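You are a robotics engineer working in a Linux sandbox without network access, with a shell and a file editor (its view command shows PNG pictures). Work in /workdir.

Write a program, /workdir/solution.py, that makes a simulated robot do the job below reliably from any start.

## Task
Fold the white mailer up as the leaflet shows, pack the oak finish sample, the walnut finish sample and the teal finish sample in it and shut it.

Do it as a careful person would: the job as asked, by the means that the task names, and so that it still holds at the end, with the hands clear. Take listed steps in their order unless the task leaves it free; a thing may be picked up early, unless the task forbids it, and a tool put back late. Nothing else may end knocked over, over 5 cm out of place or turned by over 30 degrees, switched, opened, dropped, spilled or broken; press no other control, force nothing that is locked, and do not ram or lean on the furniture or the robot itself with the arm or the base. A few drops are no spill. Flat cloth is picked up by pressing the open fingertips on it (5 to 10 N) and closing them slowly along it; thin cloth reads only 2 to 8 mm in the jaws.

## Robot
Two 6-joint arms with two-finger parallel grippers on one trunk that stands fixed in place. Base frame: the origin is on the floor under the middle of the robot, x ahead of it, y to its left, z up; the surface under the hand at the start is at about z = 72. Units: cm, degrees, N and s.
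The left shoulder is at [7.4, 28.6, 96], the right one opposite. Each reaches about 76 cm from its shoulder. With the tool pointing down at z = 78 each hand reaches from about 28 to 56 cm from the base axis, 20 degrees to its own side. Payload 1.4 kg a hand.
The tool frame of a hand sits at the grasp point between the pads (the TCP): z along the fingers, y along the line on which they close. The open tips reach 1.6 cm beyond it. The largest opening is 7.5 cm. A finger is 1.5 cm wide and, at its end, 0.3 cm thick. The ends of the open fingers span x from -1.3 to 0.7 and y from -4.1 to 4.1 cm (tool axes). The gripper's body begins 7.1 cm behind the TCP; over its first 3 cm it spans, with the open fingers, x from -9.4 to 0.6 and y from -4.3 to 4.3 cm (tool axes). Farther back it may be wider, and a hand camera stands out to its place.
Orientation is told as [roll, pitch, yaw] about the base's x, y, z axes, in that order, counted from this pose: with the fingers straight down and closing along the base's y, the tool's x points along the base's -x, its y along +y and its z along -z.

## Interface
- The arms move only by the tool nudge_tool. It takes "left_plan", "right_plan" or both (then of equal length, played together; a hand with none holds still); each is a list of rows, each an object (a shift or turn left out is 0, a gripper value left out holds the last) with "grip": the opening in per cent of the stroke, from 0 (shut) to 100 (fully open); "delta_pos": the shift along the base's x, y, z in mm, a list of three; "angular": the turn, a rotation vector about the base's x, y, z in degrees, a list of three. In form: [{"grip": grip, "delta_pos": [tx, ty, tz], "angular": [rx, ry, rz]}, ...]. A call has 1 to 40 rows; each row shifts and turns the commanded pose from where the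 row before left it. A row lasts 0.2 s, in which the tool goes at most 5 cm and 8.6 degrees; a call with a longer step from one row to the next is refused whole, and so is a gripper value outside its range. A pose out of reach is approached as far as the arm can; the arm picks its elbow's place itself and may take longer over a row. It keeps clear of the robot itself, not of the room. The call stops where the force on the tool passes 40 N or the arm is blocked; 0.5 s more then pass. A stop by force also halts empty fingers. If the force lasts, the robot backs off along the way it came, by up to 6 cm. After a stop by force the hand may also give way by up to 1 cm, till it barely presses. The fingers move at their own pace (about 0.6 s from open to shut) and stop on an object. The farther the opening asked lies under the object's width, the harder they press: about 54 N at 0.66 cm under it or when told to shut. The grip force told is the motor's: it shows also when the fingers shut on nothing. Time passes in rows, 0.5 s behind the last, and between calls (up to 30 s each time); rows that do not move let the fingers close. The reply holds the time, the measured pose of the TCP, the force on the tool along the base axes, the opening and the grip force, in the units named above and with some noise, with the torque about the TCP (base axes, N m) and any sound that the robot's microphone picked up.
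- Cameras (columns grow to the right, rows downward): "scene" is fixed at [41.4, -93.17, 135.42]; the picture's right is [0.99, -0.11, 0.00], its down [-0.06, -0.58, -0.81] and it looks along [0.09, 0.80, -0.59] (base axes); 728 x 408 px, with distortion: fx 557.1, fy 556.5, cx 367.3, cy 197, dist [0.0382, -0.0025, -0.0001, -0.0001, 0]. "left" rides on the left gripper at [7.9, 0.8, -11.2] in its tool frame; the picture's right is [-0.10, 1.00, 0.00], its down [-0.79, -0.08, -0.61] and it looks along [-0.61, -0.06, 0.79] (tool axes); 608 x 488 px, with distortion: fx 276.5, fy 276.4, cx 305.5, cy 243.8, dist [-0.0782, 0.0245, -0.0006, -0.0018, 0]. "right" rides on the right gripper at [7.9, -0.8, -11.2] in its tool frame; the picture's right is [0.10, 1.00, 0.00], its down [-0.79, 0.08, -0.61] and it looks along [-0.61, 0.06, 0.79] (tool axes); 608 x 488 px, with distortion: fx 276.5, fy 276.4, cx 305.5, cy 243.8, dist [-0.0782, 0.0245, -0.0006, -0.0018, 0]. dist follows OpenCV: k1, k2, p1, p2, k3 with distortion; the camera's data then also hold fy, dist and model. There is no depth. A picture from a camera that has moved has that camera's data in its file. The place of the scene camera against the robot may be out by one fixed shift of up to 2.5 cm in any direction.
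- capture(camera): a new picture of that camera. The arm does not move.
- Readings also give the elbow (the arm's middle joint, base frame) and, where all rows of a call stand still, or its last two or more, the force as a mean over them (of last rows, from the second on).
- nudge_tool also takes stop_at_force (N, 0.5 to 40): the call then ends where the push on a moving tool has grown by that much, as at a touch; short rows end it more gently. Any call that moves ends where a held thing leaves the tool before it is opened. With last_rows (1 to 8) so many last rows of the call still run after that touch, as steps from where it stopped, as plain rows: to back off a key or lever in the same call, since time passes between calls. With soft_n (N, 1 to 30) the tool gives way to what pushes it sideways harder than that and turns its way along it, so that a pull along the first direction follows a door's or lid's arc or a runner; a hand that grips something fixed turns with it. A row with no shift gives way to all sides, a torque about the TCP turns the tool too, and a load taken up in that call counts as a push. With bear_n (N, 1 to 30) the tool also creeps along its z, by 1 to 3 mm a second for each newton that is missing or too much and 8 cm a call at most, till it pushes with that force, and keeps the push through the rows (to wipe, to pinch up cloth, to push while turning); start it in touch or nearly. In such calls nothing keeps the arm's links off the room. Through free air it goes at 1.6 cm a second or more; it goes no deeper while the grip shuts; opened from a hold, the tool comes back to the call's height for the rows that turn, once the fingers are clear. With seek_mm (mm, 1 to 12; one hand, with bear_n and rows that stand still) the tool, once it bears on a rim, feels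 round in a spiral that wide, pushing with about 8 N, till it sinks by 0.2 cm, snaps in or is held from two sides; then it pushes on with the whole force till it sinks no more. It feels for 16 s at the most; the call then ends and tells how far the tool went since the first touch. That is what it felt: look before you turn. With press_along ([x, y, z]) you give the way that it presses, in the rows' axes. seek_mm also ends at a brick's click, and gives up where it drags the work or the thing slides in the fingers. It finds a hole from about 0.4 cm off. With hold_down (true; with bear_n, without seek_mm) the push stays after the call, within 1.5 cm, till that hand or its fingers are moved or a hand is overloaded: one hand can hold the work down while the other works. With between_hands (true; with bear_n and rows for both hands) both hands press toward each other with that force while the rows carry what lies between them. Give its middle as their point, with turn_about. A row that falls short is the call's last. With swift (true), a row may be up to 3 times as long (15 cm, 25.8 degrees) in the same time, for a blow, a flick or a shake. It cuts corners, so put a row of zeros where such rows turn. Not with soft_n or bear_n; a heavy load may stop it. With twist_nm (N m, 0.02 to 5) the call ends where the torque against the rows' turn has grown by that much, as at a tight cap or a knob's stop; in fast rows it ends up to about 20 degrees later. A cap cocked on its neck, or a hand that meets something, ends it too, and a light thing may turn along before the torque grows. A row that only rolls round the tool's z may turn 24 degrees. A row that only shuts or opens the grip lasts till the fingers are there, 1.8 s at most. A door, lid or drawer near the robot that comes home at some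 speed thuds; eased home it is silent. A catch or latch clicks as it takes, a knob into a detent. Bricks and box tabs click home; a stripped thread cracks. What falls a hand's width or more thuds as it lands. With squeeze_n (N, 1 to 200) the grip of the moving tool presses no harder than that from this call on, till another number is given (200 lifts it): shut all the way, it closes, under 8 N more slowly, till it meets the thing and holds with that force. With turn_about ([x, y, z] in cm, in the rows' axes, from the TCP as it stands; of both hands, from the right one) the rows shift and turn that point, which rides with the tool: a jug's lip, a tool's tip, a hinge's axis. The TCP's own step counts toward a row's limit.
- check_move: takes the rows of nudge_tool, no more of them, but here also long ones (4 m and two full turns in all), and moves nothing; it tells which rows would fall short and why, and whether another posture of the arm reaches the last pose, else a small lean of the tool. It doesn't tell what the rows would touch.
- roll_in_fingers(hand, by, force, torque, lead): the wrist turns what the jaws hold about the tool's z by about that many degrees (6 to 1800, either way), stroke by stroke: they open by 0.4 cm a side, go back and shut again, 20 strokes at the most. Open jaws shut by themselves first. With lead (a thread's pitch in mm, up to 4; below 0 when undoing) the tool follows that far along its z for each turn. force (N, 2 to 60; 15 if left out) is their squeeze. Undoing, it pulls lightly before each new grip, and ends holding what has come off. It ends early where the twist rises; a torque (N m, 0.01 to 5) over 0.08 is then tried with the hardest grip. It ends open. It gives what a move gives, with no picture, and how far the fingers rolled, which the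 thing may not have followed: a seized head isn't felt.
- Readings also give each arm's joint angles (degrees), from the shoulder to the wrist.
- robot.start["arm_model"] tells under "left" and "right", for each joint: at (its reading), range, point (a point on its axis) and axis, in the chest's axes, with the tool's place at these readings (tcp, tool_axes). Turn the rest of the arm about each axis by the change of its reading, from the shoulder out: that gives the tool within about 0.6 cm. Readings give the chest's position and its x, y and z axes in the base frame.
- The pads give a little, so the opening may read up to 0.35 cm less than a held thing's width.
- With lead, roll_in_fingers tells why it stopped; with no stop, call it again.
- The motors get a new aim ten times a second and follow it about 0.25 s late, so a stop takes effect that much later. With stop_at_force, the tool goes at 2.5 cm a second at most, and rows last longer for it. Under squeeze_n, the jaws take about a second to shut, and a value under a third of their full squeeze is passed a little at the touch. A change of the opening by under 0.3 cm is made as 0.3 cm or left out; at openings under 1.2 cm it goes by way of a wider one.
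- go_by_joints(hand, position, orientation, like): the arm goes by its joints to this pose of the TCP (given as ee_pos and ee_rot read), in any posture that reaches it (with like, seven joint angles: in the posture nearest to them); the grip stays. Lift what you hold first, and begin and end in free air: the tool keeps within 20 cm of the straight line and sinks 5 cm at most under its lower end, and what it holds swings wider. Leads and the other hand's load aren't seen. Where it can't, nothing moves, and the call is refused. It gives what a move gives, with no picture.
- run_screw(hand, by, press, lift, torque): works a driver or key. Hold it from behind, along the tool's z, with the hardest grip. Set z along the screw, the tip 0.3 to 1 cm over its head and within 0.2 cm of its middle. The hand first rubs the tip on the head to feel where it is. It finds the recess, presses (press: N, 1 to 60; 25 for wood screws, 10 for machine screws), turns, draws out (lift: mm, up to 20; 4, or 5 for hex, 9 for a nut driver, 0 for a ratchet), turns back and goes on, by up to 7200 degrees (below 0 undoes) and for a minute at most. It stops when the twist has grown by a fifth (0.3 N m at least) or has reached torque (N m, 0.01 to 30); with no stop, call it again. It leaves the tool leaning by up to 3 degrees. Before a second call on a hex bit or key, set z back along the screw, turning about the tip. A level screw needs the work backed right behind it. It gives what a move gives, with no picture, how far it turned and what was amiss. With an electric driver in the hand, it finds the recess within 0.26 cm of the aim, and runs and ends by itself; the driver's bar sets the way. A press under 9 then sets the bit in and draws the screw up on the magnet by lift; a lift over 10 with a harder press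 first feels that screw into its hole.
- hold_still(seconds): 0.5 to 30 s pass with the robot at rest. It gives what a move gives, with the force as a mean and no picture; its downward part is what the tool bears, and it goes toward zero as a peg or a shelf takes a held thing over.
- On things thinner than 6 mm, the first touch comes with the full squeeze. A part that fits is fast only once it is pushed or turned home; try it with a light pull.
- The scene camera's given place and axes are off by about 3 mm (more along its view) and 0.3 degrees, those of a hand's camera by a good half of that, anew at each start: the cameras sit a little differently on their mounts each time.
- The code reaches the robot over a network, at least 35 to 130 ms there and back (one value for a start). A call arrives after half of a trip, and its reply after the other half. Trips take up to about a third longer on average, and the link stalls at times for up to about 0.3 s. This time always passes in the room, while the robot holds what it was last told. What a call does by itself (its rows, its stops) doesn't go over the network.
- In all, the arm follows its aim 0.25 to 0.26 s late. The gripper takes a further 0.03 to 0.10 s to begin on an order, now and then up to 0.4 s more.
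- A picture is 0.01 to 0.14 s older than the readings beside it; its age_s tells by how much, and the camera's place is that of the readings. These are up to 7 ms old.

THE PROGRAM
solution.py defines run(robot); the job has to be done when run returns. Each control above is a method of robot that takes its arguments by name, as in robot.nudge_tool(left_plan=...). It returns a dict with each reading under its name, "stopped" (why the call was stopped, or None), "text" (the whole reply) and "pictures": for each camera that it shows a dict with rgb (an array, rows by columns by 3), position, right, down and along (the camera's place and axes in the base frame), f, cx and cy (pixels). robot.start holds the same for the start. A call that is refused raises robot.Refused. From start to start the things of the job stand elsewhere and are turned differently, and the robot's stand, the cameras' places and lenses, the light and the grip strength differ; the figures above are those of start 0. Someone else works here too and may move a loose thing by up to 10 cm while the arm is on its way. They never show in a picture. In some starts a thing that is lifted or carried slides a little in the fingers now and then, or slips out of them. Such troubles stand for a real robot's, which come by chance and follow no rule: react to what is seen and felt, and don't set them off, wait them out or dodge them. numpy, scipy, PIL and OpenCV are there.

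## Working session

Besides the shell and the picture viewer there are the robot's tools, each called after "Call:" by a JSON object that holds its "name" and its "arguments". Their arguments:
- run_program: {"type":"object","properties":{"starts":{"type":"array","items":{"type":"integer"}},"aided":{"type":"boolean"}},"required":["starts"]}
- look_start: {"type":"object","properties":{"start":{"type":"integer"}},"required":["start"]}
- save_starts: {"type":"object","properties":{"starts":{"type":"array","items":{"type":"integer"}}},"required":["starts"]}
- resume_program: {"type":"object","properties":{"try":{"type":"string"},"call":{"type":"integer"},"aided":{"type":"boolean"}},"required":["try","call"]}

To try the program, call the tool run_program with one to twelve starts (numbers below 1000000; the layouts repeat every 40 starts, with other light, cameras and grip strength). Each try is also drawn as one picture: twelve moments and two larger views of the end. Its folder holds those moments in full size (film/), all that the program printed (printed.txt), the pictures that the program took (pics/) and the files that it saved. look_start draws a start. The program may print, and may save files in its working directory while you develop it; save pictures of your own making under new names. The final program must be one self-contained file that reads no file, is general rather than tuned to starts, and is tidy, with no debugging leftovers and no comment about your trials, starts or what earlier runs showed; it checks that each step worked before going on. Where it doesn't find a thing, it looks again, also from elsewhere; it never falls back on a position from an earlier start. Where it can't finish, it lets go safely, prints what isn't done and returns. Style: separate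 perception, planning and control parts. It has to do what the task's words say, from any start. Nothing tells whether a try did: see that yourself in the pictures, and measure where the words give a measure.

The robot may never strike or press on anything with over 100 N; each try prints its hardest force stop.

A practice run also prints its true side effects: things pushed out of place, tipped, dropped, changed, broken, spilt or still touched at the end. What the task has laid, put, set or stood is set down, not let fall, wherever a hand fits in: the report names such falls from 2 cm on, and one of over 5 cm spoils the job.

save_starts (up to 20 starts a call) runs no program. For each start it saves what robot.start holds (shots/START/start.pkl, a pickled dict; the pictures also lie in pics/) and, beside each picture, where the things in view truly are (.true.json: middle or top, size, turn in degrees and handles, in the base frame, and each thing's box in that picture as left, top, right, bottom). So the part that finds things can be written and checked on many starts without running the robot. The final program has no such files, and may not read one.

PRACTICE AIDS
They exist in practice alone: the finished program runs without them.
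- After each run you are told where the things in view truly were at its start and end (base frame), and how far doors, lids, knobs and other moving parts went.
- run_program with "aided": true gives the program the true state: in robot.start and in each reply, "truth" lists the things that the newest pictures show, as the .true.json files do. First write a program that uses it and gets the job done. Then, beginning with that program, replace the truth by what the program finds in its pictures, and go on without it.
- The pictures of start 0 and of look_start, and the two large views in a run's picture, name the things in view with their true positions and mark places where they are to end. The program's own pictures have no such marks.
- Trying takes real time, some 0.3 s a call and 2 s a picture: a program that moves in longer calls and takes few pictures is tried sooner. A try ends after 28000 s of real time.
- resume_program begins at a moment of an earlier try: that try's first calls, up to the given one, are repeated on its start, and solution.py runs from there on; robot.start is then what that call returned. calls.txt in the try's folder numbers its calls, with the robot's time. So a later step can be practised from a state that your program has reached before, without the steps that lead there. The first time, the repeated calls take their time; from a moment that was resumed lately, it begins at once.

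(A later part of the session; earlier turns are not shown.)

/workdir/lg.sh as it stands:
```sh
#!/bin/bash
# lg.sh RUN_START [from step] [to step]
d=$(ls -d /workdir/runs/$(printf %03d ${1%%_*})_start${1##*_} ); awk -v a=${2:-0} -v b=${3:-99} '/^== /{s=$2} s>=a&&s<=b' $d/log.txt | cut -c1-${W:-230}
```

```bash
cd /workdir; for s in 5 13 33 17 28; do echo "--- $s"; W=150 ./lg.sh 88_$s 22 22 | grep -v -E 'let_go|withdraw' | head -42; done
```

```text
--- 5
== 22 shut_lid call 307
562#308 lower_lid:1611 R[-9.8 -9.4 10.9]l55
570#312 lower_lid:1615 L[7.1 -0.5 19.5]l52 R[-6.2 -1.4 3.6]l55
572#313 lower_lid:1617 L[7.2 -0.4 16.9]l52 tuck=72
575#314 lower_lid:1618 L[-0.4 -0.6 13.9]l53 lid=44 tuck=55
578#315 lower_lid:1619 L[2.2 -0.5 10.7]l42 bw=91 lid=47
579#316 guide_tuc:1634 R[-10.9 -3.6 10.9]l55
LOOK 42 right share 0.94 score 46 [41.5 7.3 -0.8] B[-0.1 -0. -0.1] lid 49/47 tuck 55/54
581#318 guide_tuc:1636 R[-7.2 -1.3 14.7]l56 L[2.2 -0.3 10.7]l43
584#319 guide_tuc:1639 R[-2.7 -1.3 11.3]l58e[1.2 0.2 1.3] lid=62 tuck=63 B[2.5 -0. 4.5]
585#320 guide_tuc:1642 L[1.8 -0.2 10.5]l42e[-0.7 -0. -0.] R[-2.9 -1.1 11.2]l58e[0.9 0.4 1.2] lid=63 tuck=57
586#321 guide_tuc:1642 L[1.7 -0.2 10.3]l42e[-0.7 -0. -0.1] R[-3. -1.2 10.8]l57e[0.9 0.3 0.9]
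587#322 guide_tuc:1642 L[1.3 -0.2 9.5]l42e[-0.8 -0.1 -0.6] R[-3.5 -1.4 9.6]l56e[0.6 0.1 0.4] lid=71
588#323 guide_tuc:1642 L[1.2 -0. 8.9]l42e[-0.6 0.1 -0.7] R[-3.9 -1.6 8.7]l56e[0.6 -0.1 0.4] lid=75 tuck=55
589#324 guide_tuc:1642 L[1. -0. 8.6]l42e[-0.5 0.1 -0.6] R[-4.4 -1.6 7.7]l56e[0.6 -0.1 0.4] lid=78
591#325 guide_tuc:1644 L[-1.7 0.4 8.9]l41e[-0.6 0.5 -1.1] R[-4.7 -1.5 7.5]l55 B[2.1 0.3 5.6]
593#326 guide_tuc:1645 R[-10.9 -5.5 10.6]l55
595#327 shut_lid:1591 L[-2.8 0.2 7.4]l42 lid=86 tuck=46 B[1.5 0.3 8.]
596#328 shut_lid:1593 L[-2.8 0.2 7.2]l43 tuck=41
598#329 shut_lid:1593 L[-2.7 0.2 7.1]l42 fw=91 tuck=34
617#331 shut_lid:1595 L[-3.2 3. 15.7]l42 lid=54 tuck=42
618#332 shut_lid:1596 L[-7.3 12. 18.9]l11 o7.5
623#333 shut_lid:1597 R[-7.1 -11.9 18.9]l10 o7.5 tuck=55 B[3.8 0.3 16.8]
LOOK 43 right share 0.95 score 54 [45.6 7.6 15.1] B[-0.3 0. 0.9] lid 55/54
!! TROUBLE the lid stands at 55 degrees
== 22 RECOVER call 334
LOOK 44 left share 0.97 score 86 [45.2 7.5 16.] B[0.1 0. 0.] lid 55/54 tuck 55/55
LOOK 45 right share 0.95 score 69 [45.4 7.5 16.] B[-0. 0.1 -0.] lid 55/54 tuck 57/55
== 22 shut_lid call 340
!! TROUBLE a pose is out of reach
== 22 RECOVER call 340
LOOK 46 left share 0.97 score 72 [45.3 7.5 16.] B[0. 0. -0.1] lid 55/54 tuck 55/55
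LOOK 47 right share 0.97 score 68 [45.4 7.5 16.] B[-0.1 0.1 -0.] lid 55/54 tuck 56/55
== 22 shut_lid call 346
!! TROUBLE a pose is out of reach
== 22 RECOVER call 346
END t 643 cpu 37 bw=91 fw=91 lbe=91 rbe=89 rfe=90 low=89 lwt=81 riw=98 row=89 rwt=82 lfe=89 liw=100 lw=92 lid=54 rw=96 tuck=55
--- 13
== 22 shut_lid call 310
559#311 lower_lid:1611 R[-9.9 -9.6 11.]l55
568#315 lower_lid:1615 L[7.2 -0.6 19.5]l52 R[-6.2 -1.4 3.8]l55
569#316 lower_lid:1617 L[7.1 -0.4 16.9]l51 tuck=72
572#317 lower_lid:1618 L[-0.3 -0.6 14.]l52 lid=42 tuck=57
575#318 lower_lid:1619 L[2.4 -0.5 10.7]l42 bw=91 lid=45
576#319 guide_tuc:1634 R[-10.9 -3.2 11.]l55
LOOK 43 right share 0.92 score 43 [41.7 7.1 -1.7] B[0.1 0.1 0.3] lid 46/44 tuck 56/56
578#321 guide_tuc:1636 R[-7.5 -1.6 14.6]l55 L[2.5 -0.6 10.5]l42
581#322 guide_tuc:1639 R[-2.8 -1.5 11.5]l58e[1.1 0. 1.5] lid=62 tuck=60 B[2.2 0.1 3.1]
582#323 guide_tuc:1642 L[1.8 -0.3 10.2]l42 R[-3. -1.3 11.4]l57e[0.9 0.2 1.4]
583#324 guide_tuc:1642 L[1.6 -0.2 9.8]l42e[-0.6 -0. -0.4] R[-3.3 -1.4 10.9]l57e[0.6 0.1 1.] lid=66 tuck=57
584#325 guide_tuc:1642 L[1.4 -0.2 9.3]l42e[-0.5 -0. -0.6] R[-3.5 -1.6 10.]l56e[0.6 -0.1 0.9] lid=71
585#326 guide_tuc:1642 L[1.2 -0.1 8.8]l41e[-0.4 0. -0.6] R[-4. -1.5 9.1]l56e[0.5 -0. 0.8] lid=74
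586#327 guide_tuc:1642 L[1.1 -0.1 8.4]l42e[-0.3 0. -0.5] R[-4.4 -1.5 8.]l56e[0.6 -0. 0.7] lid=78
587#328 guide_tuc:1644 L[-1.8 0.3 8.9]l40e[-0.6 0.4 -1.] R[-5. -1.4 7.8]l56 B[1.8 0.2 3.7]
590#329 guide_tuc:1645 R[-11.3 -5.5 10.9]l55
591#330 shut_lid:1591 L[-2.5 0. 7.5]l43e[0.3 0.1 0.6] fw=90 lid=86 tuck=48
593#331 shut_lid:1593 L[-2.4 0.1 7.4]l43e[0.4 0.1 0.4] tuck=44
595#332 shut_lid:1593 L[-2.3 0.1 7.4]l43e[0.5 0.1 0.4] tuck=38
613#334 shut_lid:1595 L[-2.8 2.9 15.7]l42 lid=54 tuck=44
615#335 shut_lid:1596 L[-7.1 11.9 18.9]l11 o7.5
620#336 shut_lid:1597 R[-7.1 -12.1 19.]l10 o7.5 tuck=57 B[2.9 -0.4 10.6]
LOOK 44 right share 0.89 score 54 [44.5 6.3 7.4] B[0.1 0.3 1.4] lid 56/54
!! TROUBLE the lid stands at 56 degrees
== 22 RECOVER call 337
LOOK 45 left share 0.94 score 66 [44.2 6.4 8.3] B[0.4 0.1 0.6] lid 55/54 tuck 58/57
LOOK 46 right share 0.93 score 68 [44.3 6.3 8.4] B[0.3 0.2 0.4] lid 55/54 tuck 58/57
== 22 shut_lid call 343
639#344 lower_lid:1611 R[-10.1 -9.7 10.7]l55
642#345 lower_lid:1615 L[-1.9 -0.6 14.8]l52 R[-6.2 -1.6 3.8]l55
644#346 lower_lid:1617 L[-1. -0.2 12.3]l52e[0.7 0.2 0.]
647#347 lower_lid:1618 L[-1.4 -0.1 12.4]l50e[-1. 0.4 -1.4]
649#348 lower_lid:1619 L[1.7 -0.3 10.2]l41e[-0.7 -0.1 -0.2] tuck=55
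651#349 guide_tuc:1634 R[-10.8 -3.5 10.8]l55
LOOK 47 right share 0.92 score 54 [44.4 6.4 9.] B[0.2 0.2 -0.2] lid 57/56 tuck 55/55
653#351 guide_tuc:1636 R[-7.4 -1.5 14.7]l55 L[1.4 0. 10.]l41e[-1.5 0.2 -0.9] lid=59
656#352 guide_tuc:1639 R[-2.7 -1.9 10.9]l56e[1.1 -0.4 0.9] lid=66 B[2.2 0.3 2.8]
656#353 guide_tuc:1642 L[1.4 0. 10.]l41e[-1.5 0.2 -0.9] R[-3. -1.6 10.9]l56e[0.9 -0.1 0.9]
657#354 guide_tuc:1642 L[1.4 0. 9.8]l41e[-1.5 0.2 -1.] R[-3.1 -1.5 10.8]l56e[0.8 -0. 0.9]
658#355 guide_tuc:1642 L[1.1 0.1 9.4]l41e[-1.5 0.3 -1.2] R[-3.2 -1.6 10.1]l56e[0.9 -0.1 1.] lid=72
659#356 guide_tuc:1642 L[0.7 0.2 8.8]l41e[-1.4 0.4 -1.3] R[-3.6 -1.6 9.3]l57e[0.9 -0.1 1.] lid=76
--- 33
== 22 shut_lid call 319
590#320 lower_lid:1611 R[-9.7 -9.4 10.9]l55
599#324 lower_lid:1615 L[7.1 -0.3 19.6]l52 R[-6.3 -1.2 3.7]l55
600#325 lower_lid:1617 L[7.1 -0.2 16.9]l51 tuck=73
603#326 lower_lid:1618 L[-0.4 -0.5 13.9]l52 fw=90 lid=44 tuck=60
606#327 lower_lid:1619 L[2.3 -0.3 10.6]l42 bw=91 lid=46
608#328 guide_tuc:1634 R[-10.8 -3.3 10.8]l55
LOOK 44 right share 0.94 score 50 [41.3 7.4 0.9] B[0.2 -0.2 0.1] lid 48/46 tuck 60/60 lwt 80/89 liw 99/90
610#330 guide_tuc:1636 R[-7.2 -1.5 14.4]l55 L[2.4 -0.5 10.5]l42
613#331 guide_tuc:1639 R[-3.3 -1.2 10.9]l56e[0.5 0.3 0.9] lid=63 tuck=74 B[2.3 -0.1 2.4]
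614#332 guide_tuc:1642 L[1.6 -0.2 10.2]l42e[-0.8 -0. -0.1] R[-3.1 -1. 11.2]l57e[0.7 0.5 1.2] tuck=68
615#333 guide_tuc:1642 L[1.4 -0.2 10.1]l42e[-0.9 0. -0.2] R[-3.1 -1. 11.2]l58e[0.8 0.5 1.4] lid=65 tuck=62
616#334 guide_tuc:1642 L[1. -0.1 9.2]l41e[-1. 0.1 -0.8] R[-3.5 -1.2 10.]l57e[0.6 0.3 0.8] lid=72
617#335 guide_tuc:1642 L[1. -0. 8.8]l41e[-0.8 0.1 -0.7] R[-3.9 -1.2 9.1]l56e[0.6 0.3 0.8] lid=76
618#336 guide_tuc:1642 L[0.8 0. 8.4]l41e[-0.7 0.1 -0.7] R[-4.4 -1.3 8.]l56e[0.6 0.2 0.6] lid=80
619#337 guide_tuc:1644 L[-1.8 0.4 9.]l40e[-0.6 0.5 -1.] R[-4.9 -1.4 7.7]l56 tuck=60
622#338 guide_tuc:1645 R[-10.9 -5.5 10.8]l55
624#339 shut_lid:1591 L[-2.5 0.1 7.6]l42e[0.3 0.1 0.6] lid=86 tuck=50
625#340 shut_lid:1593 L[-2.4 0.1 7.5]l43e[0.4 0.1 0.5] tuck=46
627#341 shut_lid:1593 L[-2.4 0. 7.4]l43e[0.4 0.1 0.5] fw=91 tuck=41
646#343 shut_lid:1595 L[-3. 3.1 15.7]l42 lid=54 tuck=46
648#344 shut_lid:1596 L[-7.1 12.1 19.]l11 o7.5
652#345 shut_lid:1597 R[-6.9 -11.9 19.1]l10 o7.5 tuck=60 B[3.7 -0.8 11.1]
LOOK 45 right FAILED [41.3 7.4 0.9] B[3.7 -0.8 11.1] lid 90/54 tuck 90/60 lwt 80/89 liw 99/90
!! TROUBLE the mailer was not found
== 22 RECOVER call 346
LOOK 46 left share 0.97 score 60 [44.5 6.7 11.4] B[0.4 -0.1 0.6] lid 55/54 tuck 60/60 lwt 80/89 liw 99/90
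LOOK 47 right share 0.97 score 64 [44.7 6.6 11.5] B[0.2 0. 0.5] lid 56/54 tuck 62/60 lwt 80/89 liw 99/90
== 22 shut_lid call 352
672#353 lower_lid:1611 R[-9.9 -9.5 10.9]l55
676#354 lower_lid:1615 L[-1.9 -0.3 14.8]l52 R[-6.2 -1.3 3.8]l55
677#355 lower_lid:1617 L[-0.9 -0.1 12.4]l52e[0.8 0.4 0.2]
680#356 lower_lid:1618 L[-1.3 -0. 12.6]l50e[-0.9 0.4 -1.2]
683#357 lower_lid:1619 L[1.6 -0. 10.3]l42e[-0.8 0.2 -0.1]
684#358 guide_tuc:1634 R[-10.9 -3.4 10.9]l55 lid=60
LOOK 48 right share 0.79 score 42 [44.9 6.5 12.3] B[0.1 0.3 0.3] lid 61/61 tuck 60/59 lwt 80/89 liw 99/90
686#360 guide_tuc:1636 R[-7.3 -1.3 14.3]l55 L[1.1 0.3 10.]l40e[-1.8 0.5 -0.9]
689#361 guide_tuc:1639 R[-2.6 -1.8 11.]l56e[1.3 -0.3 1.] lid=68 B[2.4 0.4 8.]
690#362 guide_tuc:1642 L[1.2 0.3 10.]l40e[-1.7 0.5 -0.9] R[-2.9 -1.4 10.9]l56e[0.9 0.1 0.9]
691#363 guide_tuc:1642 L[1.2 0.3 9.9]l40e[-1.7 0.5 -0.9] R[-3. -1.4 10.9]l56e[0.9 0.1 1.]
692#364 guide_tuc:1642 L[0.9 0.4 9.4]l40e[-1.6 0.6 -1.1] R[-3.2 -1.4 10.2]l56e[0.9 0.1 1.1] lid=72
693#365 guide_tuc:1642 L[0.7 0.5 8.8]l40e[-1.5 0.7 -1.3] R[-3.6 -1.5 9.1]l56e[0.9 0. 0.9] lid=77
--- 17
== 22 shut_lid call 340
620#341 lower_lid:1611 R[-9.8 -9.4 10.9]l55
629#345 lower_lid:1615 L[7.3 -0.3 19.6]l52 R[-6.3 -1.3 3.7]l55
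630#346 lower_lid:1617 L[7.4 -0.1 16.9]l51 tuck=69
633#347 lower_lid:1618 L[-0. -0.2 14.]l52 lid=41 tuck=58
636#348 lower_lid:1619 L[2.7 -0.2 10.6]l42 lid=43
638#349 guide_tuc:1634 R[-10.8 -3.4 10.9]l55 lid=25 B[-2.1 0.1 0.9]
LOOK 49 right FAILED [41.5 9. 1.6] B[-2.1 0.1 0.9] lid 48/25 tuck 59/57 lwt 80/88
!! TROUBLE the mailer was not found
== 22 RECOVER call 350
LOOK 50 left share 0.96 score 176 [39. 8.8 2.8] B[0.1 0.3 0.3] lid 24/22 tuck 57/57 lwt 80/88
LOOK 51 right share 0.97 score 158 [39.1 8.8 2.7] B[-0. 0.3 0.3] lid 24/22 tuck 57/57 lwt 80/88
== 22 shut_lid call 362
665#363 lower_lid:1611 R[-9.8 -9.6 10.9]l55 B[-0.1 0.7 -0.8]
668#364 lower_lid:1615 L[2.9 -0.3 18.7]l52 R[-6.4 -1.2 3.6]l55
670#365 lower_lid:1617 L[3.2 -0.1 15.8]l51e[0.3 0.4 -0.3]
673#366 lower_lid:1618 L[-0.3 -0.2 13.6]l51 lid=44
676#367 lower_lid:1619 L[2.4 -0.4 10.6]l42 lid=46
677#368 guide_tuc:1634 R[-9.9 -2.4 8.8]l55e[1.1 1.1 -2.2] right hand out of reach, approached as far as the arm can: row 3 (row 3: the arm would meet 
!! TROUBLE a pose was out of reach
== 22 RECOVER call 368
LOOK 52 left share 0.95 score 158 [37.5 9.4 2.1] B[0.1 0.3 0.4] lid 27/25 tuck 57/57 lwt 80/88
LOOK 53 right share 0.97 score 150 [37.6 9.4 2.] B[-0. 0.2 0.5] lid 26/25 tuck 57/57 lwt 80/88
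== 22 shut_lid call 386
710#387 lower_lid:1611 R[-9.9 -9.5 10.8]l54
711#388 lower_lid:1615 L[-5.3 11.7 19.]l15e[-7.8 12.1 0.5] o6.7 R[-10. -9.1 10.4]l54e[-3.8 -7.6 6.7] right hand out of reach, approached as far as the
!! TROUBLE a pose was out of reach
== 22 RECOVER call 388
END t 711 cpu 33 bw=90 fw=88 lbe=90 rbe=90 rfe=90 low=90 lwt=88 riw=97 row=89 rwt=82 lfe=89 liw=90 lw=93 lid=25 rw=93 tuck=58
--- 28
== 22 shut_lid call 435
754#436 lower_lid:1611 R[-9.8 -9.6 10.9]l55
763#440 lower_lid:1615 L[7.4 -0.3 19.5]l52 R[-6.3 -1.5 3.6]l55
765#441 lower_lid:1617 L[7.3 -0.2 16.8]l51 tuck=74
768#442 lower_lid:1618 L[-0.3 -0.4 13.8]l52 lid=43 tuck=59
770#443 lower_lid:1619 L[2.5 -0.2 10.6]l42 bw=91 lid=47
772#444 guide_tuc:1634 R[-10.9 -3.5 10.9]l55
LOOK 67 right share 0.90 score 43 [41.5 7.4 -0.5] B[0. 0. 0.] lid 48/46 tuck 58/59
774#446 guide_tuc:1636 R[-7.6 -1.6 14.5]l55 L[2.5 -0.2 10.5]l42 lid=28 B[-2. 0. 0.]
777#447 guide_tuc:1639 R[-3. -2.4 10.1]l55e[0.8 -0.9 0.1] lid=17 tuck=70 B[-2.5 -0.1 2.3]
778#448 guide_tuc:1642 L[1.9 0.4 9.3]l40e[-0.5 0.5 -1.1] R[-3.4 -2. 10.1]l55e[0.4 -0.5 0.1] tuck=72 B[-3.8 0.5 11.]
779#449 guide_tuc:1642 L[2. 0.3 9.1]l40e[-0.3 0.5 -1.3] R[-3.4 -1.8 10.1]l56e[0.5 -0.3 0.2]
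780#450 guide_tuc:1642 L[2.1 0.4 8.9]l41e[0.1 0.5 -1.] R[-3.5 -1.8 9.7]l56e[0.6 -0.3 0.5] tuck=76
781#451 guide_tuc:1642 L[2. 0.6 8.6]l40e[0.3 0.7 -1.] R[-3.9 -1.6 8.8]l56e[0.6 -0.1 0.5] lid=20 tuck=82
782#452 guide_tuc:1642 L[2.1 0.5 8.3]l41e[0.6 0.6 -0.7] R[-4.4 -1.8 7.9]l56e[0.6 -0.3 0.5] lid=23 tuck=84
783#453 guide_tuc:1644 L[-0. 0.8 9.2]l41e[1.1 0.8 -0.8] R[-4.9 -1.7 7.6]l55 lid=21 tuck=92 B[-5.9 1. 19.3]
786#454 guide_tuc:1645 R[-11.1 -5.5 10.6]l55 lid=25 tuck=59 B[-6.8 0.8 16.8]
787#455 shut_lid:1591 L[-2.4 0.3 7.6]l43e[0.4 0.3 0.6] lid=30 tuck=75 B[-8.3 -0.8 15.7]
789#456 shut_lid:1593 L[-2.1 0.6 7.1]l42e[0.7 0.6 0.1] tuck=82
791#457 shut_lid:1593 L[-2. 0.6 7.]l42e[0.8 0.6 0.1]
809#459 shut_lid:1595 L[-2.8 3. 15.6]l42 lid=24 tuck=59 B[-8.6 -0.9 15.7]
811#460 shut_lid:1596 L[-6.9 12.1 18.8]l10 o7.5
816#461 shut_lid:1597 R[-7. -12.1 18.9]l10 o7.5 lid=18 rw=78 tuck=45 B[-6.6 -2.2 25.]
LOOK 68 right share 0.77 score 84 [35.1 5. 24.5] B[-0.1 0.2 0.] lid 27/18 tuck 60/45 rw 95/78
!! TROUBLE the lid stands at 27 degrees
== 22 RECOVER call 462
LOOK 69 left share 0.93 score 135 [34.8 5.1 24.8] B[0.1 0.1 -0.3] lid 17/18 tuck 46/45 rw 95/78
LOOK 70 right share 0.88 score 121 [34.9 5. 24.7] B[0. 0.2 -0.1] lid 17/18 tuck 46/45 rw 95/78
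== 22 shut_lid call 468
!! TROUBLE a pose is out of reach
== 22 RECOVER call 468
END t 827 cpu 48 bw=89 fw=89 lfe=89 rfe=90 lbe=89 rbe=89 low=90 lwt=84 riw=97 row=90 rwt=82 liw=95 lw=94 lid=18 rw=78 tuck=45
```

```bash
cd /workdir; grep -n "shut_lid" -A32 runs/084_start2/log.txt | cut -c1-150 | head -50; sed -n '/def shut_lid/,/def stages/p' src_bak_h/f_job.py
```

```text
367:== 21 shut_lid call 353
368:653#354 shut_lid:1545 R[-8.1 -7.8 9.]l55
369-655#355 let_go:1218 L[-2. 9.5 5.1]l54 o0.9
370-656#356 let_go:1219 L[-2. 9.5 5.1]l54 o3.0 liw=98
371-657#357 let_go:1220 L[-4.3 9.2 9.8]l54 o3.0
372:661#358 shut_lid:1548 L[7.2 -0.2 19.8]l52 R[-6.3 -1.3 3.6]l55 lid=-1
373:662#359 shut_lid:1550 L[7.3 -0.2 17.1]l51 lid=2 tuck=72
374:665#360 shut_lid:1551 L[-0.3 -0.4 14.1]l53 lid=43 tuck=59
375:668#361 shut_lid:1553 R[-7.1 -1.3 14.8]l55 L[-0.5 -0.4 14.]l53 bw=91
376:671#362 shut_lid:1556 R[-4. -1. 10.2]l55e[-0.3 0.5 -0.1] tuck=116
377:672#363 shut_lid:1560 L[-0.8 -0.4 13.7]l52 R[-3.9 -1.2 9.9]l55 lid=47 tuck=118
378:673#364 shut_lid:1560 L[-0.8 -0.4 13.7]l52 R[-3.9 -1.2 9.9]l55
379:674#365 shut_lid:1560 L[-0.8 -0.4 13.7]l52 R[-3.9 -1.3 9.8]l55
380:675#366 shut_lid:1560 L[-1.5 -0.3 12.7]l52 R[-4. -1.5 9.1]l55 lid=55 B[0.6 -0.1 0.1]
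381:676#367 shut_lid:1560 L[-2.1 -0.1 11.9]l52 R[-4.3 -1.6 8.2]l54 lid=61 tuck=115
382:677#368 shut_lid:1560 L[-2.6 0. 10.9]l52 R[-4.8 -1.4 7.5]l55 lid=68 tuck=105
383:679#369 shut_lid:1561 R[-11.1 -5.2 10.4]l54e[-0.1 0.3 -0.6]
384:681#370 shut_lid:1562 L[-3.2 0.1 7.3]l52 lid=88 tuck=91
385:683#371 shut_lid:1564 L[-3.3 0.3 6.8]l52 lid=91 tuck=88
386:685#372 shut_lid:1564 L[-3.2 0.2 6.9]l52
387:703#374 shut_lid:1566 L[-3.5 3. 15.8]l52
388:708#375 shut_lid:1567 R[-7.3 -11.8 18.6]l10e[-0.3 0.2 -0.4] o7.5 L[-7.1 12. 19.2]l11 o7.5
389-LOOK 54 left share 0.92 score 136 [42.6 9.1 3.8] B[0.4 0. 0.1] lid 89/91
390-END t 708 cpu 31 bw=91 fw=89 lbe=90 rbe=90 rfe=90 rw=92 lfe=89 row=90 liw=98 low=90 lwt=80 riw=92 rwt=86 lw=93 lid=91 tuck=88
    def shut_lid(self):
        """The left hand draws the lid down by its fold while the right guides the tuck flap in."""
        hands, arc = self.hands, Arc(vec(5.65, 0, 6.65), Z, -X)
        flat, slant = level_hand(LEFT, 35, 52), leaning(55, -116, -95)
        lower = -np.sign(flat[2, 1])

        def lid(a, push=2, bear=0):
            hook = spot_at(vec(0.65, 0.8 * lower, -0.6), arc.point(a, 11.15) + Y, flat)
            top = spot_at(vec(0.3, 0.25 * lower, 1.6), arc.point(a, 9.2, 0.15), flat)
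            shift = ramp(a, (46, 58), (0, 1)) * (top.pose - hook.pose)[:3, 3]
            return hook.shifted(shift).pressing(push * arc.normal(a) - bear * arc.along(a))

        def tuck(a, fold, force, radius=4.4, behind=0.15):
            flap = Arc(arc.point(a, 11) - 1.5 * Y, arc.along(a), arc.normal(a))
            return tip_at(flap.point(fold, radius, behind), slant).pressing(force * flap.normal(fold))

        def front(x, z):
            return tip_at(vec(x, -1.5, z), slant)

        hands.move({RIGHT: [tip_at(vec(-6, -12, 16), leaning(45, -120, 150)), tip_at(vec(-7, -10, 12), leaning(55, -116, -150)),
                            tip_at(vec(-8, -8, 9), slant)]}, squeeze_n=200)
        self.let_go(LEFT)
        hands.move({LEFT: [tip_at(vec(-3, 14, 15), level_hand(LEFT, 45, 50)), lid(0, 0).shifted((-4, 6, 5)),
                           lid(0, 0).shifted(2.5 * Z)], RIGHT: [front(-8, 7), front(-7.5, 4), front(-6.2, 3.7)]})
        hands.move({LEFT: lid(0, 0, 2)}, step=1, wait=1)
        hands.move({LEFT: [lid(a, 2, ramp(a, (15, 45), (2, 0.5))) for a in range(5, 46, 5)]}, step=1)
        rest = self.tracker.angles["tuck"]
        hands.move({RIGHT: [front(-8.5, 5), front(-10, 9), tuck(45, rest, 0, 8.3), tuck(45, rest, 0, 7, 2), tuck(45, rest, 0, 4.6, 1.8)],
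                    LEFT: [lid(45, 1.5), lid(47, 1.5)]}, step=1.8)
        force, folds = 3, np.linspace(rest, 116, 5)
        hands.move({RIGHT: [tuck(45, fold, push) for fold, push in zip(folds, np.linspace(0.5, force, 5))]}, step=1, wait=1)
        for a, fold in ((47, 116), (47, 116), (47, 116), (53, 116), (59, 113), (65, 107)):
            aimed = hands.aimed(RIGHT)
            force = np.clip(force + 2.2 * (aimed.point - hands.tip(RIGHT)) @ unit(aimed.force), 1, 8)
            hands.move({LEFT: lid(a, 3), RIGHT: tuck(a, fold, force, ramp(a, (47, 65), (4.4, 3.7)))}, step=1, wait=1)
        hands.move({RIGHT: [tuck(65, 100, 0, 3.4, 1), front(-9, 10), front(-11, 11).shifted(-4 * Y)]}, step=1.5)
        hands.move({LEFT: [lid(a) for a in (72, 78, 84, 90)]}, step=1, wait=1)
        for force in (6, 12):
            hands.move({LEFT: lid(90, force)}, step=0.7, wait=2)
        hands.dwell(15)
        hands.move({LEFT: [lid(90, 0), lid(90, 0).shifted((0, 3, 9))]}, step=1.5)
        hands.move({RIGHT: [tip_at(vec(-8, -12, 16), leaning(45, -116, -150)), overview(RIGHT)], LEFT: overview(LEFT)}, wait=1)
        self.folded({"lid": 90, "tuck": 90}, 0.6, 3)
        self.see(LEFT, loose={"lid": 3}, others=AJAR)
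        self.require("lid", 85)

    def stages(self):
```

```bash
cd /workdir; for f in runs/08[1-7]_start*/log.txt; do if grep -q "^== .* shut_lid" $f; then echo "--- $f"; grep -A27 "^== .* shut_lid" $f | grep -v -E 'let_go|withdraw' | cut -c1-130 | head -24; fi; done | grep -v "^--$" | head -150
```

```text
--- runs/084_start2/log.txt
== 21 shut_lid call 353
653#354 shut_lid:1545 R[-8.1 -7.8 9.]l55
661#358 shut_lid:1548 L[7.2 -0.2 19.8]l52 R[-6.3 -1.3 3.6]l55 lid=-1
662#359 shut_lid:1550 L[7.3 -0.2 17.1]l51 lid=2 tuck=72
665#360 shut_lid:1551 L[-0.3 -0.4 14.1]l53 lid=43 tuck=59
668#361 shut_lid:1553 R[-7.1 -1.3 14.8]l55 L[-0.5 -0.4 14.]l53 bw=91
671#362 shut_lid:1556 R[-4. -1. 10.2]l55e[-0.3 0.5 -0.1] tuck=116
672#363 shut_lid:1560 L[-0.8 -0.4 13.7]l52 R[-3.9 -1.2 9.9]l55 lid=47 tuck=118
673#364 shut_lid:1560 L[-0.8 -0.4 13.7]l52 R[-3.9 -1.2 9.9]l55
674#365 shut_lid:1560 L[-0.8 -0.4 13.7]l52 R[-3.9 -1.3 9.8]l55
675#366 shut_lid:1560 L[-1.5 -0.3 12.7]l52 R[-4. -1.5 9.1]l55 lid=55 B[0.6 -0.1 0.1]
676#367 shut_lid:1560 L[-2.1 -0.1 11.9]l52 R[-4.3 -1.6 8.2]l54 lid=61 tuck=115
677#368 shut_lid:1560 L[-2.6 0. 10.9]l52 R[-4.8 -1.4 7.5]l55 lid=68 tuck=105
679#369 shut_lid:1561 R[-11.1 -5.2 10.4]l54e[-0.1 0.3 -0.6]
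681#370 shut_lid:1562 L[-3.2 0.1 7.3]l52 lid=88 tuck=91
683#371 shut_lid:1564 L[-3.3 0.3 6.8]l52 lid=91 tuck=88
685#372 shut_lid:1564 L[-3.2 0.2 6.9]l52
703#374 shut_lid:1566 L[-3.5 3. 15.8]l52
708#375 shut_lid:1567 R[-7.3 -11.8 18.6]l10e[-0.3 0.2 -0.4] o7.5 L[-7.1 12. 19.2]l11 o7.5
LOOK 54 left share 0.92 score 136 [42.6 9.1 3.8] B[0.4 0. 0.1] lid 89/91
END t 708 cpu 31 bw=91 fw=89 lbe=90 rbe=90 rfe=90 rw=92 lfe=89 row=90 liw=98 low=90 lwt=80 riw=92 rwt=86 lw=93 lid=91 tuck=88
--- runs/087_start17/log.txt
== 22 shut_lid call 321
589#322 shut_lid:1540 R[-8. -7.9 9.]l56
598#326 shut_lid:1543 L[7. -0.4 19.4]l52 R[-6.3 -1.4 3.8]l56 lid=-1 B[0.5 -0.3 -1.7]
599#327 shut_lid:1545 L[7.8 -0.5 17.8]l53e[0.4 -0. 0.7] tuck=64 tilt2
602#328 shut_lid:1546 L[-0.2 -0.8 14.8]l54e[0.3 -0.4 1.] lid=41 tuck=57
605#329 shut_lid:1548 R[-7.1 -1.3 15.1]l56 L[-0.6 -0.8 14.3]l54e[0.1 -0.4 0.8] lid=44
608#330 shut_lid:1551 R[-3.6 -1.2 10.7]l56 lid=48 tuck=103 B[1.4 -0.3 -1.1]
609#331 shut_lid:1555 L[-2. -0.3 12.6]l50e[-1.3 0.1 -0.9] R[-3.3 -1.2 10.5]l57e[0.5 0.3 0.5] tuck=87 B[3.4 -0.3 0.6]
610#332 shut_lid:1555 L[-2.2 -0.2 12.5]l50e[-1.5 0.2 -1.] R[-3.1 -1.7 10.2]l56e[0.7 -0.2 0.2] lid=40 B[3.8 -0.3 1.2]
611#333 shut_lid:1555 L[-2.2 -0.3 12.5]l50e[-1.5 0.1 -1.] R[-3.5 -1.5 10.]l55
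612#334 shut_lid:1555 L[-2.8 -0.2 11.7]l50e[-1.4 -0.1 -0.9] R[-3.6 -1.5 9.4]l56 lid=45 tuck=83
613#335 shut_lid:1555 L[-3.2 0. 10.9]l51e[-1.4 -0. -0.8] R[-4.1 -1.5 8.6]l56 lid=48
614#336 shut_lid:1555 L[-3.6 0.1 10.2]l51e[-1.3 0. -0.7] R[-4.6 -1.5 7.8]l56 lid=50
617#337 shut_lid:1556 R[-11.1 -5.3 10.5]l55
618#338 shut_lid:1557 L[-3.9 0.1 6.8]l52e[-0.6 0.1 -0.2] lid=60 B[4.5 -0.5 -0.6]
620#339 shut_lid:1559 L[-4.5 0.8 5.2]l48e[-1.3 0.7 -1.8] tuck=80
622#340 shut_lid:1559 L[-6.2 2.3 2.3]l41e[-3. 2.3 -4.7] lid=32 tuck=58
640#342 shut_lid:1561 L[-3.4 3. 15.7]l52 tuck=57
645#343 shut_lid:1562 R[-7.2 -12. 18.9]l10 o7.5 L[-7.1 12.1 18.8]l11 o7.5
LOOK 47 left share 0.65 score 31 [45.9 8.1 -1.1] B[0.2 0.2 0.1] lid 83/32 tuck 95/57
!! TROUBLE the lid stands at 83 degrees
== 22 RECOVER call 344
```

```bash
cd /workdir; for a in "3 16 16 14" "7 17 17 8" "36 16 16 26" "11 16 17 60" "20 18 19 34"; do set -- $a; echo "--- $1"; W=165 ./lg.sh 88_$1 $2 $3 | grep -v -E 'let_go|withdraw' | head -$4; done
```

```text
--- 3
== 16 pack('oak',) call 241
447#242 pack:1500 L[-4.8 17.1 17.2]l16 o7.5
447#242 pick:1545 R[-1.9 -18.4 11.7]l27e[-4.1 19.5 1.3] o7.5
!! TROUBLE a pose is out of reach
== 16 RECOVER call 242
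LOOK 30 left share 0.96 score 135 [41.7 6.7 0.2] B[0.2 0. 0.4] lid -3/? tuck 0/-0
LOOK 31 right share 0.95 score 120 [41.7 6.8 0.1] B[0.2 -0. 0.5] lid -3/? tuck 0/-0
462#252 in_mailer:1527 L[-4.7 17.1 17.2]l16 o7.5
LOOK 32 left share 0.91 score 108 [41.8 6.9 0.4] B[0.1 -0.1 0.2] lid -3/?
SAMPLE_AT 33 None
== 16 pack('oak',) call 254
463#255 pack:1500 L[-4.8 17. 17.2]l16 o7.5
463#255 pick:1545 R[-6.9 -12.4 19.3]l11e[-8.7 25.7 8.9] o7.5
!! TROUBLE a pose is out of reach
--- 7
== 17 pack('walnut',) call 256
460#257 pack:1500 L[-5. 17. 17.]l16 o7.5
463#258 pick:1545 R[6.6 -34.9 10.4]l25 o7.5
SAMPLES 33 t[-8.5 -3.3 111.1] w[-0.1 -0.2 111.1]
463#259 pick:1557 R[6.6 -34.9 10.4]l25e[0.9 -1.9 5.9] o7.5
!! TROUBLE a pose is out of reach
== 17 RECOVER call 259
LOOK 34 left share 0.93 score 126 [41.4 6.9 0.2] B[0.2 0.1 -0.3] lid -3/-1 tuck 0/0
--- 36
== 16 pack('oak',) call 243
428#244 pack:1500 L[-4.9 17. 16.9]l16 o7.5
432#245 pick:1545 R[21.5 -32.6 10.7]l27 o7.5
SAMPLES 33 w[-8.2 -3.3 110.3] o[0.2 -0.2 110.3]
433#247 pick:1557 R[20.9 -30.6 4.5]l35 o7.5
434#248 pick:1558 R[21. -30.4 3.1]l35e[0.1 0.2 1.1] o7.5
438#249 pick:1559 R[21.7 -30.3 3.3]l37e[0.7 0.3 1.2]
440#250 pick:1561 R[20.7 -30.4 4.1]l36e[-0.3 0.2 -0.9]
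441#251 pick:1564 R[20.8 -30.6 7.5]l36 o7.5
442#252 pick:1545 R[21.8 -33.1 8.6]l28 o7.5
SAMPLES 34 w[-9.4 -1.8 110.4]
446#254 find_samp:1004 R[-9.1 -26.7 22.9]l0 o7.5
SAMPLES 35 w[12.2 -8.5 110.9]
448#256 find_samp:1004 R[-9. -16.6 23.2]l0 o7.5
SAMPLES 36 t[3.8 -11.7 111.3]
450#258 find_samp:1004 R[-8.8 -36.7 22.9]l0 o7.5
SAMPLES 37 t[3.9 -11.8 111.6] w[12.3 -8.7 110.7]
451#260 find_samp:1004 R[-14.6 -28.9 22.9]l0 o7.5
SAMPLES 38 w[12.2 -8.6 111.9]
453#262 find_samp:1004 R[-2. -34.8 23.2]l0 o7.5
SAMPLES 39 t[3.9 -11.9 111.]
456#264 find_samp:1004 R[-3.8 -21. 23.1]l0 o7.5
SAMPLES 40 w[12.3 -8.4 110.8]
!! TROUBLE the oak sample was not found
== 16 RECOVER call 265
LOOK 41 left share 0.93 score 125 [41.4 7.1 0.8] B[0.2 0.1 0.2] lid -4/? tuck 0/0
--- 11
== 16 pack('oak',) call 291
516#292 pack:1500 L[-4.9 17.1 17.]l16 o7.5
518#293 pick:1545 R[-0.4 -24.2 10.2]l25 o7.5
SAMPLES 40 o[0.4 -0.1 85.1] w[-8.6 0.6 85.9]
519#295 pick:1557 R[-0. -21.8 4.5]l35 o7.5
521#296 pick:1558 R[0.1 -21.8 2.]l35 o7.5
523#297 pick:1559 R[0.1 -21.8 1.9]l35 o5.1
524#298 pick:1561 R[-0.2 -21.8 4.4]l35e[-0.3 0.1 -0.6] o5.1
526#299 pack:1510 R[-2.1 -17.1 8.8]l29e[-0.1 -0.1 -0.7] o5.1
LOOK 41 left share 0.67 score 44 [42. 7.2 0.5] B[0.2 0.1 0.3] lid -4/?
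529#301 pack:1516 R[-0.4 -1.2 9.]l35e[-0.2 -0.2 -0.5] o5.1
530#302 pack:1516 R[0.7 -1. 1.9]l35 o5.1
532#303 pack:1517 R[0.5 -1.2 0.9]l35 o5.1
533#304 pack:1518 R[0.8 -0.8 1.]l35 o6.8
535#305 pack:1520 R[-1.7 -17. 9.1]l29 o7.5
536#306 in_mailer:1527 L[-4.9 17.2 16.9]l16 o7.5
LOOK 42 left FAILED [42. 7.2 0.5] B[0.2 0.1 0.3] lid -4/?
!! TROUBLE the mailer was not found
== 16 RECOVER call 307
LOOK 43 left share 0.89 score 115 [42. 7.1 0.3] B[0.2 0.2 0.4] lid -3/-1 tuck 0/-0
LOOK 44 right share 0.89 score 98 [42. 7.2 0.3] B[0.3 0.1 0.5] lid -3/-1 tuck 0/-0
552#317 in_mailer:1527 L[-5. 17.1 17.3]l16 o7.5
LOOK 45 left FAILED [42. 7.2 0.3] B[0.3 0.1 0.5] lid -3/?
== 16 RECOVER call 318
LOOK 46 left share 0.91 score 122 [42. 7.2 0.4] B[0.3 0.1 0.4] lid -3/-1 tuck 0/-0
LOOK 47 right share 0.89 score 99 [42. 7.2 0.4] B[0.2 0.1 0.4] lid -2/-1 tuck 0/-0
564#325 in_mailer:1527 L[-5.1 17.2 17.1]l16 o7.5
LOOK 48 left share 0.63 score 35 [42.1 7.3 0.4] B[0.2 0. 0.3] lid -3/?
SAMPLE_AT 49 oak
== 17 pack('walnut',) call 327
566#328 pack:1500 L[-5.1 17. 17.]l16 o7.5
568#329 pick:1545 R[-9.8 -23.5 10.]l25 o7.5
SAMPLES 50 w[0.3 -0.1 85.] t[-8.6 0.6 85.]
569#331 pick:1557 R[-9.1 -21.1 4.7]l35 o7.5
571#332 pick:1558 R[-9.1 -21.1 2.2]l35 o7.5
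573#333 pick:1559 R[-9.3 -21.1 2.1]l35 o5.1
575#334 pick:1561 R[-9.5 -21.2 4.7]l35 o5.1
577#335 pack:1510 R[-2.1 -17.1 9.3]l29 o5.1
LOOK 51 left FAILED [42.1 7.3 0.4] B[0.2 0. 0.3] lid -3/?
!! TROUBLE the mailer was not found
== 17 RECOVER call 336
END t 577 cpu 39 bw=89 fw=88 lfe=90 rfe=90 lbe=90 rbe=89 low=89 lwt=81 riw=96 row=89 rwt=84 liw=98 lw=92 lid=-2
--- 20
== 18 pack('teal',) call 286
519#287 pack:1500 L[-4.9 17. 17.]l16 o7.5
520#288 pick:1545 R[7.1 -18.6 10.5]l25 o7.5 rw=-2
SAMPLES 40 t[1.6 -0.4 -150.6]
522#290 pick:1557 R[11.2 -17.4 5.1]l36e[0.3 0.4 0.6] o7.5 rw=-4 B[1.4 -0.6 11.3] tilt4
524#291 pick:1558 R[11.1 -17.5 2.3]l35 o7.5 tilt8
526#292 pick:1559 R[11.1 -17.6 2.1]l35 o5.1 rw=-2 B[2.3 -0.9 16.8]
528#293 pick:1561 R[10.7 -17.8 4.4]l34e[-0.1 0. -0.6] o5.1
529#294 pack:1510 R[-2. -17.2 9.1]l29 o5.1
LOOK 41 left share 0.77 score 43 [42.8 9.2 17.9] B[-0.1 0.1 -0.] lid -2/?
532#296 pack:1516 R[-0.3 -1.2 9.2]l35 o5.1
533#297 pack:1516 R[0.3 -1.1 4.9]l34 o5.1
535#298 pack:1517 R[0.6 -1. 4.2]l35 o5.1
536#299 pack:1518 R[0.8 -0.9 4.2]l35 o6.8
538#300 pack:1520 R[-1.7 -17. 9.1]l29 o7.5
540#301 in_mailer:1527 L[-5. 17. 16.9]l16 o7.5
LOOK 42 left share 0.78 score 68 [42.7 9.1 17.5] B[-0.1 0.1 0.4] lid -3/?
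SAMPLE_AT 43 teal
== 19 hold_for_shutting call 303
542#304 straddle:1224 L[-6.2 13.4 14.2]l54e[-4.5 4. 9.] o3.5 left hand out of reach, approached as far as the arm can: row 8 (row 8: the arm would meet the robot's b
!! TROUBLE a pose was out of reach
== 19 RECOVER call 304
LOOK 44 left share 0.95 score 122 [42.8 9.2 17.9] B[-0.1 0. 0.] lid -3/? tuck 0/0
LOOK 45 right share 0.93 score 102 [42.8 9.3 17.7] B[-0.2 -0. 0.2] lid -3/? tuck 0/0
== 19 hold_for_shutting call 316
564#317 straddle:1224 L[-6.2 13.3 14.1]l54e[-4.5 3.9 8.9] o3.5 left hand out of reach, approached as far as the arm can: row 8 (row 8: the arm would meet the robot's
!! TROUBLE a pose was out of reach
== 19 RECOVER call 317
LOOK 46 left share 0.95 score 121 [42.8 9.2 17.8] B[-0.1 0. 0.1] lid -3/? tuck 0/0
LOOK 47 right share 0.93 score 102 [42.8 9.3 17.7] B[-0.2 -0. 0.2] lid -3/? tuck 0/0
== 19 hold_for_shutting call 326
581#327 straddle:1224 L[-6.2 13.3 14.2]l54e[-4.5 3.9 9.] o3.5 left hand out of reach, approached as far as the arm can: row 8 (row 8: the arm would meet the robot's 
!! TROUBLE a pose was out of reach
== 19 RECOVER call 327
```

```bash
cd /workdir; W=150 ./lg.sh 88_9 2 3 | grep -v -E 'let_go|withdraw' | head -56; echo; W=150 ./lg.sh 88_28 1 1 | grep -E 'LOOK|!!|==' | head -24
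```

```text
== 2 stand_back_wall call 54
82#55 stand_bac:1080 L[10.2 -0.1 8.5]l55 R[-14.1 -3.6 12.2]l10
83#56 stand_bac:1081 L[10.2 0. 1.9]l55
86#57 stand_bac:1081 L[10.3 0.1 0.6]l55
87#58 lift_edge:1113 R[-9.4 -4.5 2.3]l11 o7.5
88#59 lift_edge:1114 R[-9.4 -4.5 0.5]l11 o7.5
90#60 lift_edge:1115 R[-8.5 -4.2 0.6]l10 o7.5 L[10.1 0.1 0.6]l55
93#61 lift_edge:1117 R[-4.2 -4.2 12.2]l10 o7.5 bw=38 fw=7 B[1.3 0. 0.6] tilt39
95#62 lift_edge:1119 R[-5.1 -4.4 12.5]l8e[-1.2 -0.1 0.] o7.5 L[10.2 0.1 0.6]l55 bw=8 fw=0 B[0.1 0. 0.6] tilt8
96#63 lift_edge:1121 R[-13.9 -3.5 13.9]l10 o7.5 tilt8
LOOK 18 right share 0.94 score 75 [40.4 11. 75.4] B[0.2 0. 0.6] tilt8 base 8/?
99#65 stand_bac:1083 R[-11.3 -3.5 0.9]l41e[-0.6 -0. -0.] tilt8
102#66 stand_bac:1085 R[1.8 -3.4 11.1]l46e[-1. 0.1 -0.5] bw=72 fw=2 B[4. 0. 0.6] tilt72
103#67 stand_bac:1086 R[5.2 -3.6 12.5]l48e[0.3 -0.1 1.] bw=88 B[5.7 0.1 0.6] tilt89
104#68 stand_bac:1086 R[7.6 -3.5 11.1]l46e[0.2 0. 0.8] bw=100 B[6.8 0.1 0.6] tilt101
105#69 stand_bac:1086 R[9.9 -3.5 10.5]l45e[0.6 0. 1.3] bw=112 B[7.9 0.1 0.6] tilt112
106#70 stand_bac:1086 R[11.7 -3.6 9.5]l45e[1. -0.1 1.8] bw=123 B[8.9 0.1 0.6] tilt123
107#71 stand_bac:1086 R[12.3 -3.5 8.1]l44e[0.8 -0. 1.4] bw=129 B[9.4 0.2 0.6] tilt130
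116#73 stand_bac:1088 R[0.6 -3.5 11.6]l49 bw=76 B[4.4 0. 0.6] tilt77
119#74 stand_bac:1089 L[5.8 -0.1 13.]l50 bw=72 B[4.1 0. 0.6] tilt72
124#75 stand_bac:1091 L[-0.1 -0.1 1.4]l23e[-0.5 -0.1 0.7] R[-10.8 -3.2 0.9]l42 bw=62 B[0.4 0.1 0.1] tilt9
126#76 stand_bac:1093 L[0.6 -0.1 0.6]l23 fw=10 B[0.9 0. 0.1]
== 3 fold_front_wall call 76
LOOK 19 right share 0.88 score 26 [40. 11.3 75.9] B[0.8 -0.4 -0.4] bw 62/62 fw 10/10
128#78 fold_fron:1143 R[-7.5 -4.5 6.2]l47e[2.6 -1. 3.3] fw=0
130#79 fold_fron:1143 R[-5.9 -3.5 4.6]l32
130#80 fold_fron:1143 R[-4.8 -3.7 4.8]l32
131#81 fold_fron:1143 R[-3.5 -3.6 4.7]l35e[0.1 -0.1 0.6]
132#82 fold_fron:1143 R[-2.9 -3.6 3.6]l37
133#83 fold_fron:1143 R[-2.4 -3.4 2.8]l38
154#85 fold_fron:1145 R[-15.1 -2. 17.]l10 o7.5
LOOK 20 right share 0.96 score 124 [40.5 11.9 75.4] B[0. -0.1 0.1] bw 60/62 fw -1/0
!! TROUBLE the front wall stands at -1 degrees
== 3 RECOVER call 86
LOOK 21 left share 0.96 score 165 [40.8 12. 75.4] B[0.3 0.1 0.7] base -0/? bw 60/? fw -0/? lid 0/?
LOOK 22 right share 0.98 score 201 [40.7 12.1 75.5] B[0.2 -0.1 0.5] base -0/? bw 60/? fw 0/? lid 0/?
== 2 stand_back_wall call 95
== 3 fold_front_wall call 95
178#96 fold_fron:1136 L[-2.2 -0.1 11.6]l22 R[-17. -4.9 11.8]l15
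179#97 fold_fron:1138 L[0.8 -0.3 2.1]l22
182#98 fold_fron:1139 L[0.9 -0.2 0.6]l22
185#99 fold_fron:1142 R[-10.6 -3.6 0.8]l43
186#100 fold_fron:1143 R[-7.4 -4.5 6.3]l48e[2.7 -1. 3.4]
188#101 fold_fron:1143 R[-5.8 -3.5 4.4]l32
189#102 fold_fron:1143 R[-4.5 -3.5 4.8]l33
189#103 fold_fron:1143 R[-3.4 -3.6 4.3]l35
190#104 fold_fron:1143 R[-2.6 -3.7 3.6]l38
191#105 fold_fron:1143 R[-2.4 -3.4 2.7]l38
212#107 fold_fron:1145 R[-15. -2. 16.9]l10 o7.5
LOOK 23 right share 0.97 score 137 [40.7 12.2 75.6] B[0.1 -0. 0.5] bw 60/62 fw -0/0
!! TROUBLE the front wall stands at -0 degrees
== 3 RECOVER call 108
LOOK 24 left share 0.95 score 161 [40.9 12.4 75.7] B[0.2 0. 0.4] base -0/? bw 60/? fw -0/? lid 0/?
LOOK 25 right share 0.98 score 202 [40.8 12.4 75.7] B[0.2 -0. 0.4] base -1/? bw 60/? fw 0/? lid 1/?
== 2 stand_back_wall call 117
== 3 fold_front_wall call 117

== 1 turn_blank call 15
LOOK 10 left share 0.97 score 173 [39.9 11.7 25.7] B[-0.1 -0. 0.1]
LOOK 11 right share 0.98 score 193 [39.8 11.7 25.8] B[-0.1 -0.1 0.1]
LOOK 12 left share 0.97 score 170 [39.6 10.7 57.] B[-0.2 0.1 0.1]
LOOK 13 right share 0.97 score 175 [39.5 10.6 56.9] B[-0.1 0.1 0.1]
LOOK 14 left share 0.98 score 169 [39.5 10.7 66.2] B[-0.1 0. -0.2]
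LOOK 15 right share 0.97 score 163 [39.5 10.7 66.3] B[-0.1 0. -0.2]
LOOK 16 left share 0.98 score 174 [39.6 10.8 69.5] B[-0.1 0. 0.2]
LOOK 17 right share 0.96 score 161 [39.6 10.8 69.6] B[-0.1 0. 0.1]
LOOK 18 left share 0.98 score 175 [39.6 10.9 71.2] B[-0.1 0. 0.3]
LOOK 19 right share 0.96 score 161 [39.6 10.9 71.3] B[-0.1 0. 0.2]
LOOK 20 left share 0.98 score 179 [39.7 10.9 71.7] B[-0.1 0.1 -0.2]
LOOK 21 right share 0.96 score 161 [39.7 10.9 71.8] B[-0.1 0.1 -0.3]
LOOK 22 left share 0.98 score 180 [39.8 10.9 72.1] B[-0.2 0.1 0.1]
LOOK 23 right share 0.96 score 160 [39.7 10.9 72.1] B[-0.1 0.1 0.1]
!! TROUBLE the blank does not follow the fingers
== 1 RECOVER call 79
LOOK 24 left share 0.96 score 203 [39.7 10.7 72.1] B[0. 0.1 0.1] base 0/? bw -1/? fw 0/0 lid 0/?
LOOK 25 right share 0.98 score 209 [39.6 10.9 72.2] B[-0.1 -0. -0.] base -0/? bw -0/? fw -0/0 lid -0/?
== 1 turn_blank call 85
LOOK 26 left share 0.98 score 179 [39.9 11. 72.6] B[-0.1 0.1 -0.4]
LOOK 27 right share 0.97 score 162 [39.8 10.9 72.6] B[-0. 0.1 -0.4]
LOOK 28 left share 0.98 score 181 [39.8 10.9 72.8] B[-0.1 0.1 -0.1]
LOOK 29 right share 0.96 score 160 [39.8 10.9 72.8] B[-0.1 0.1 -0.1]
```

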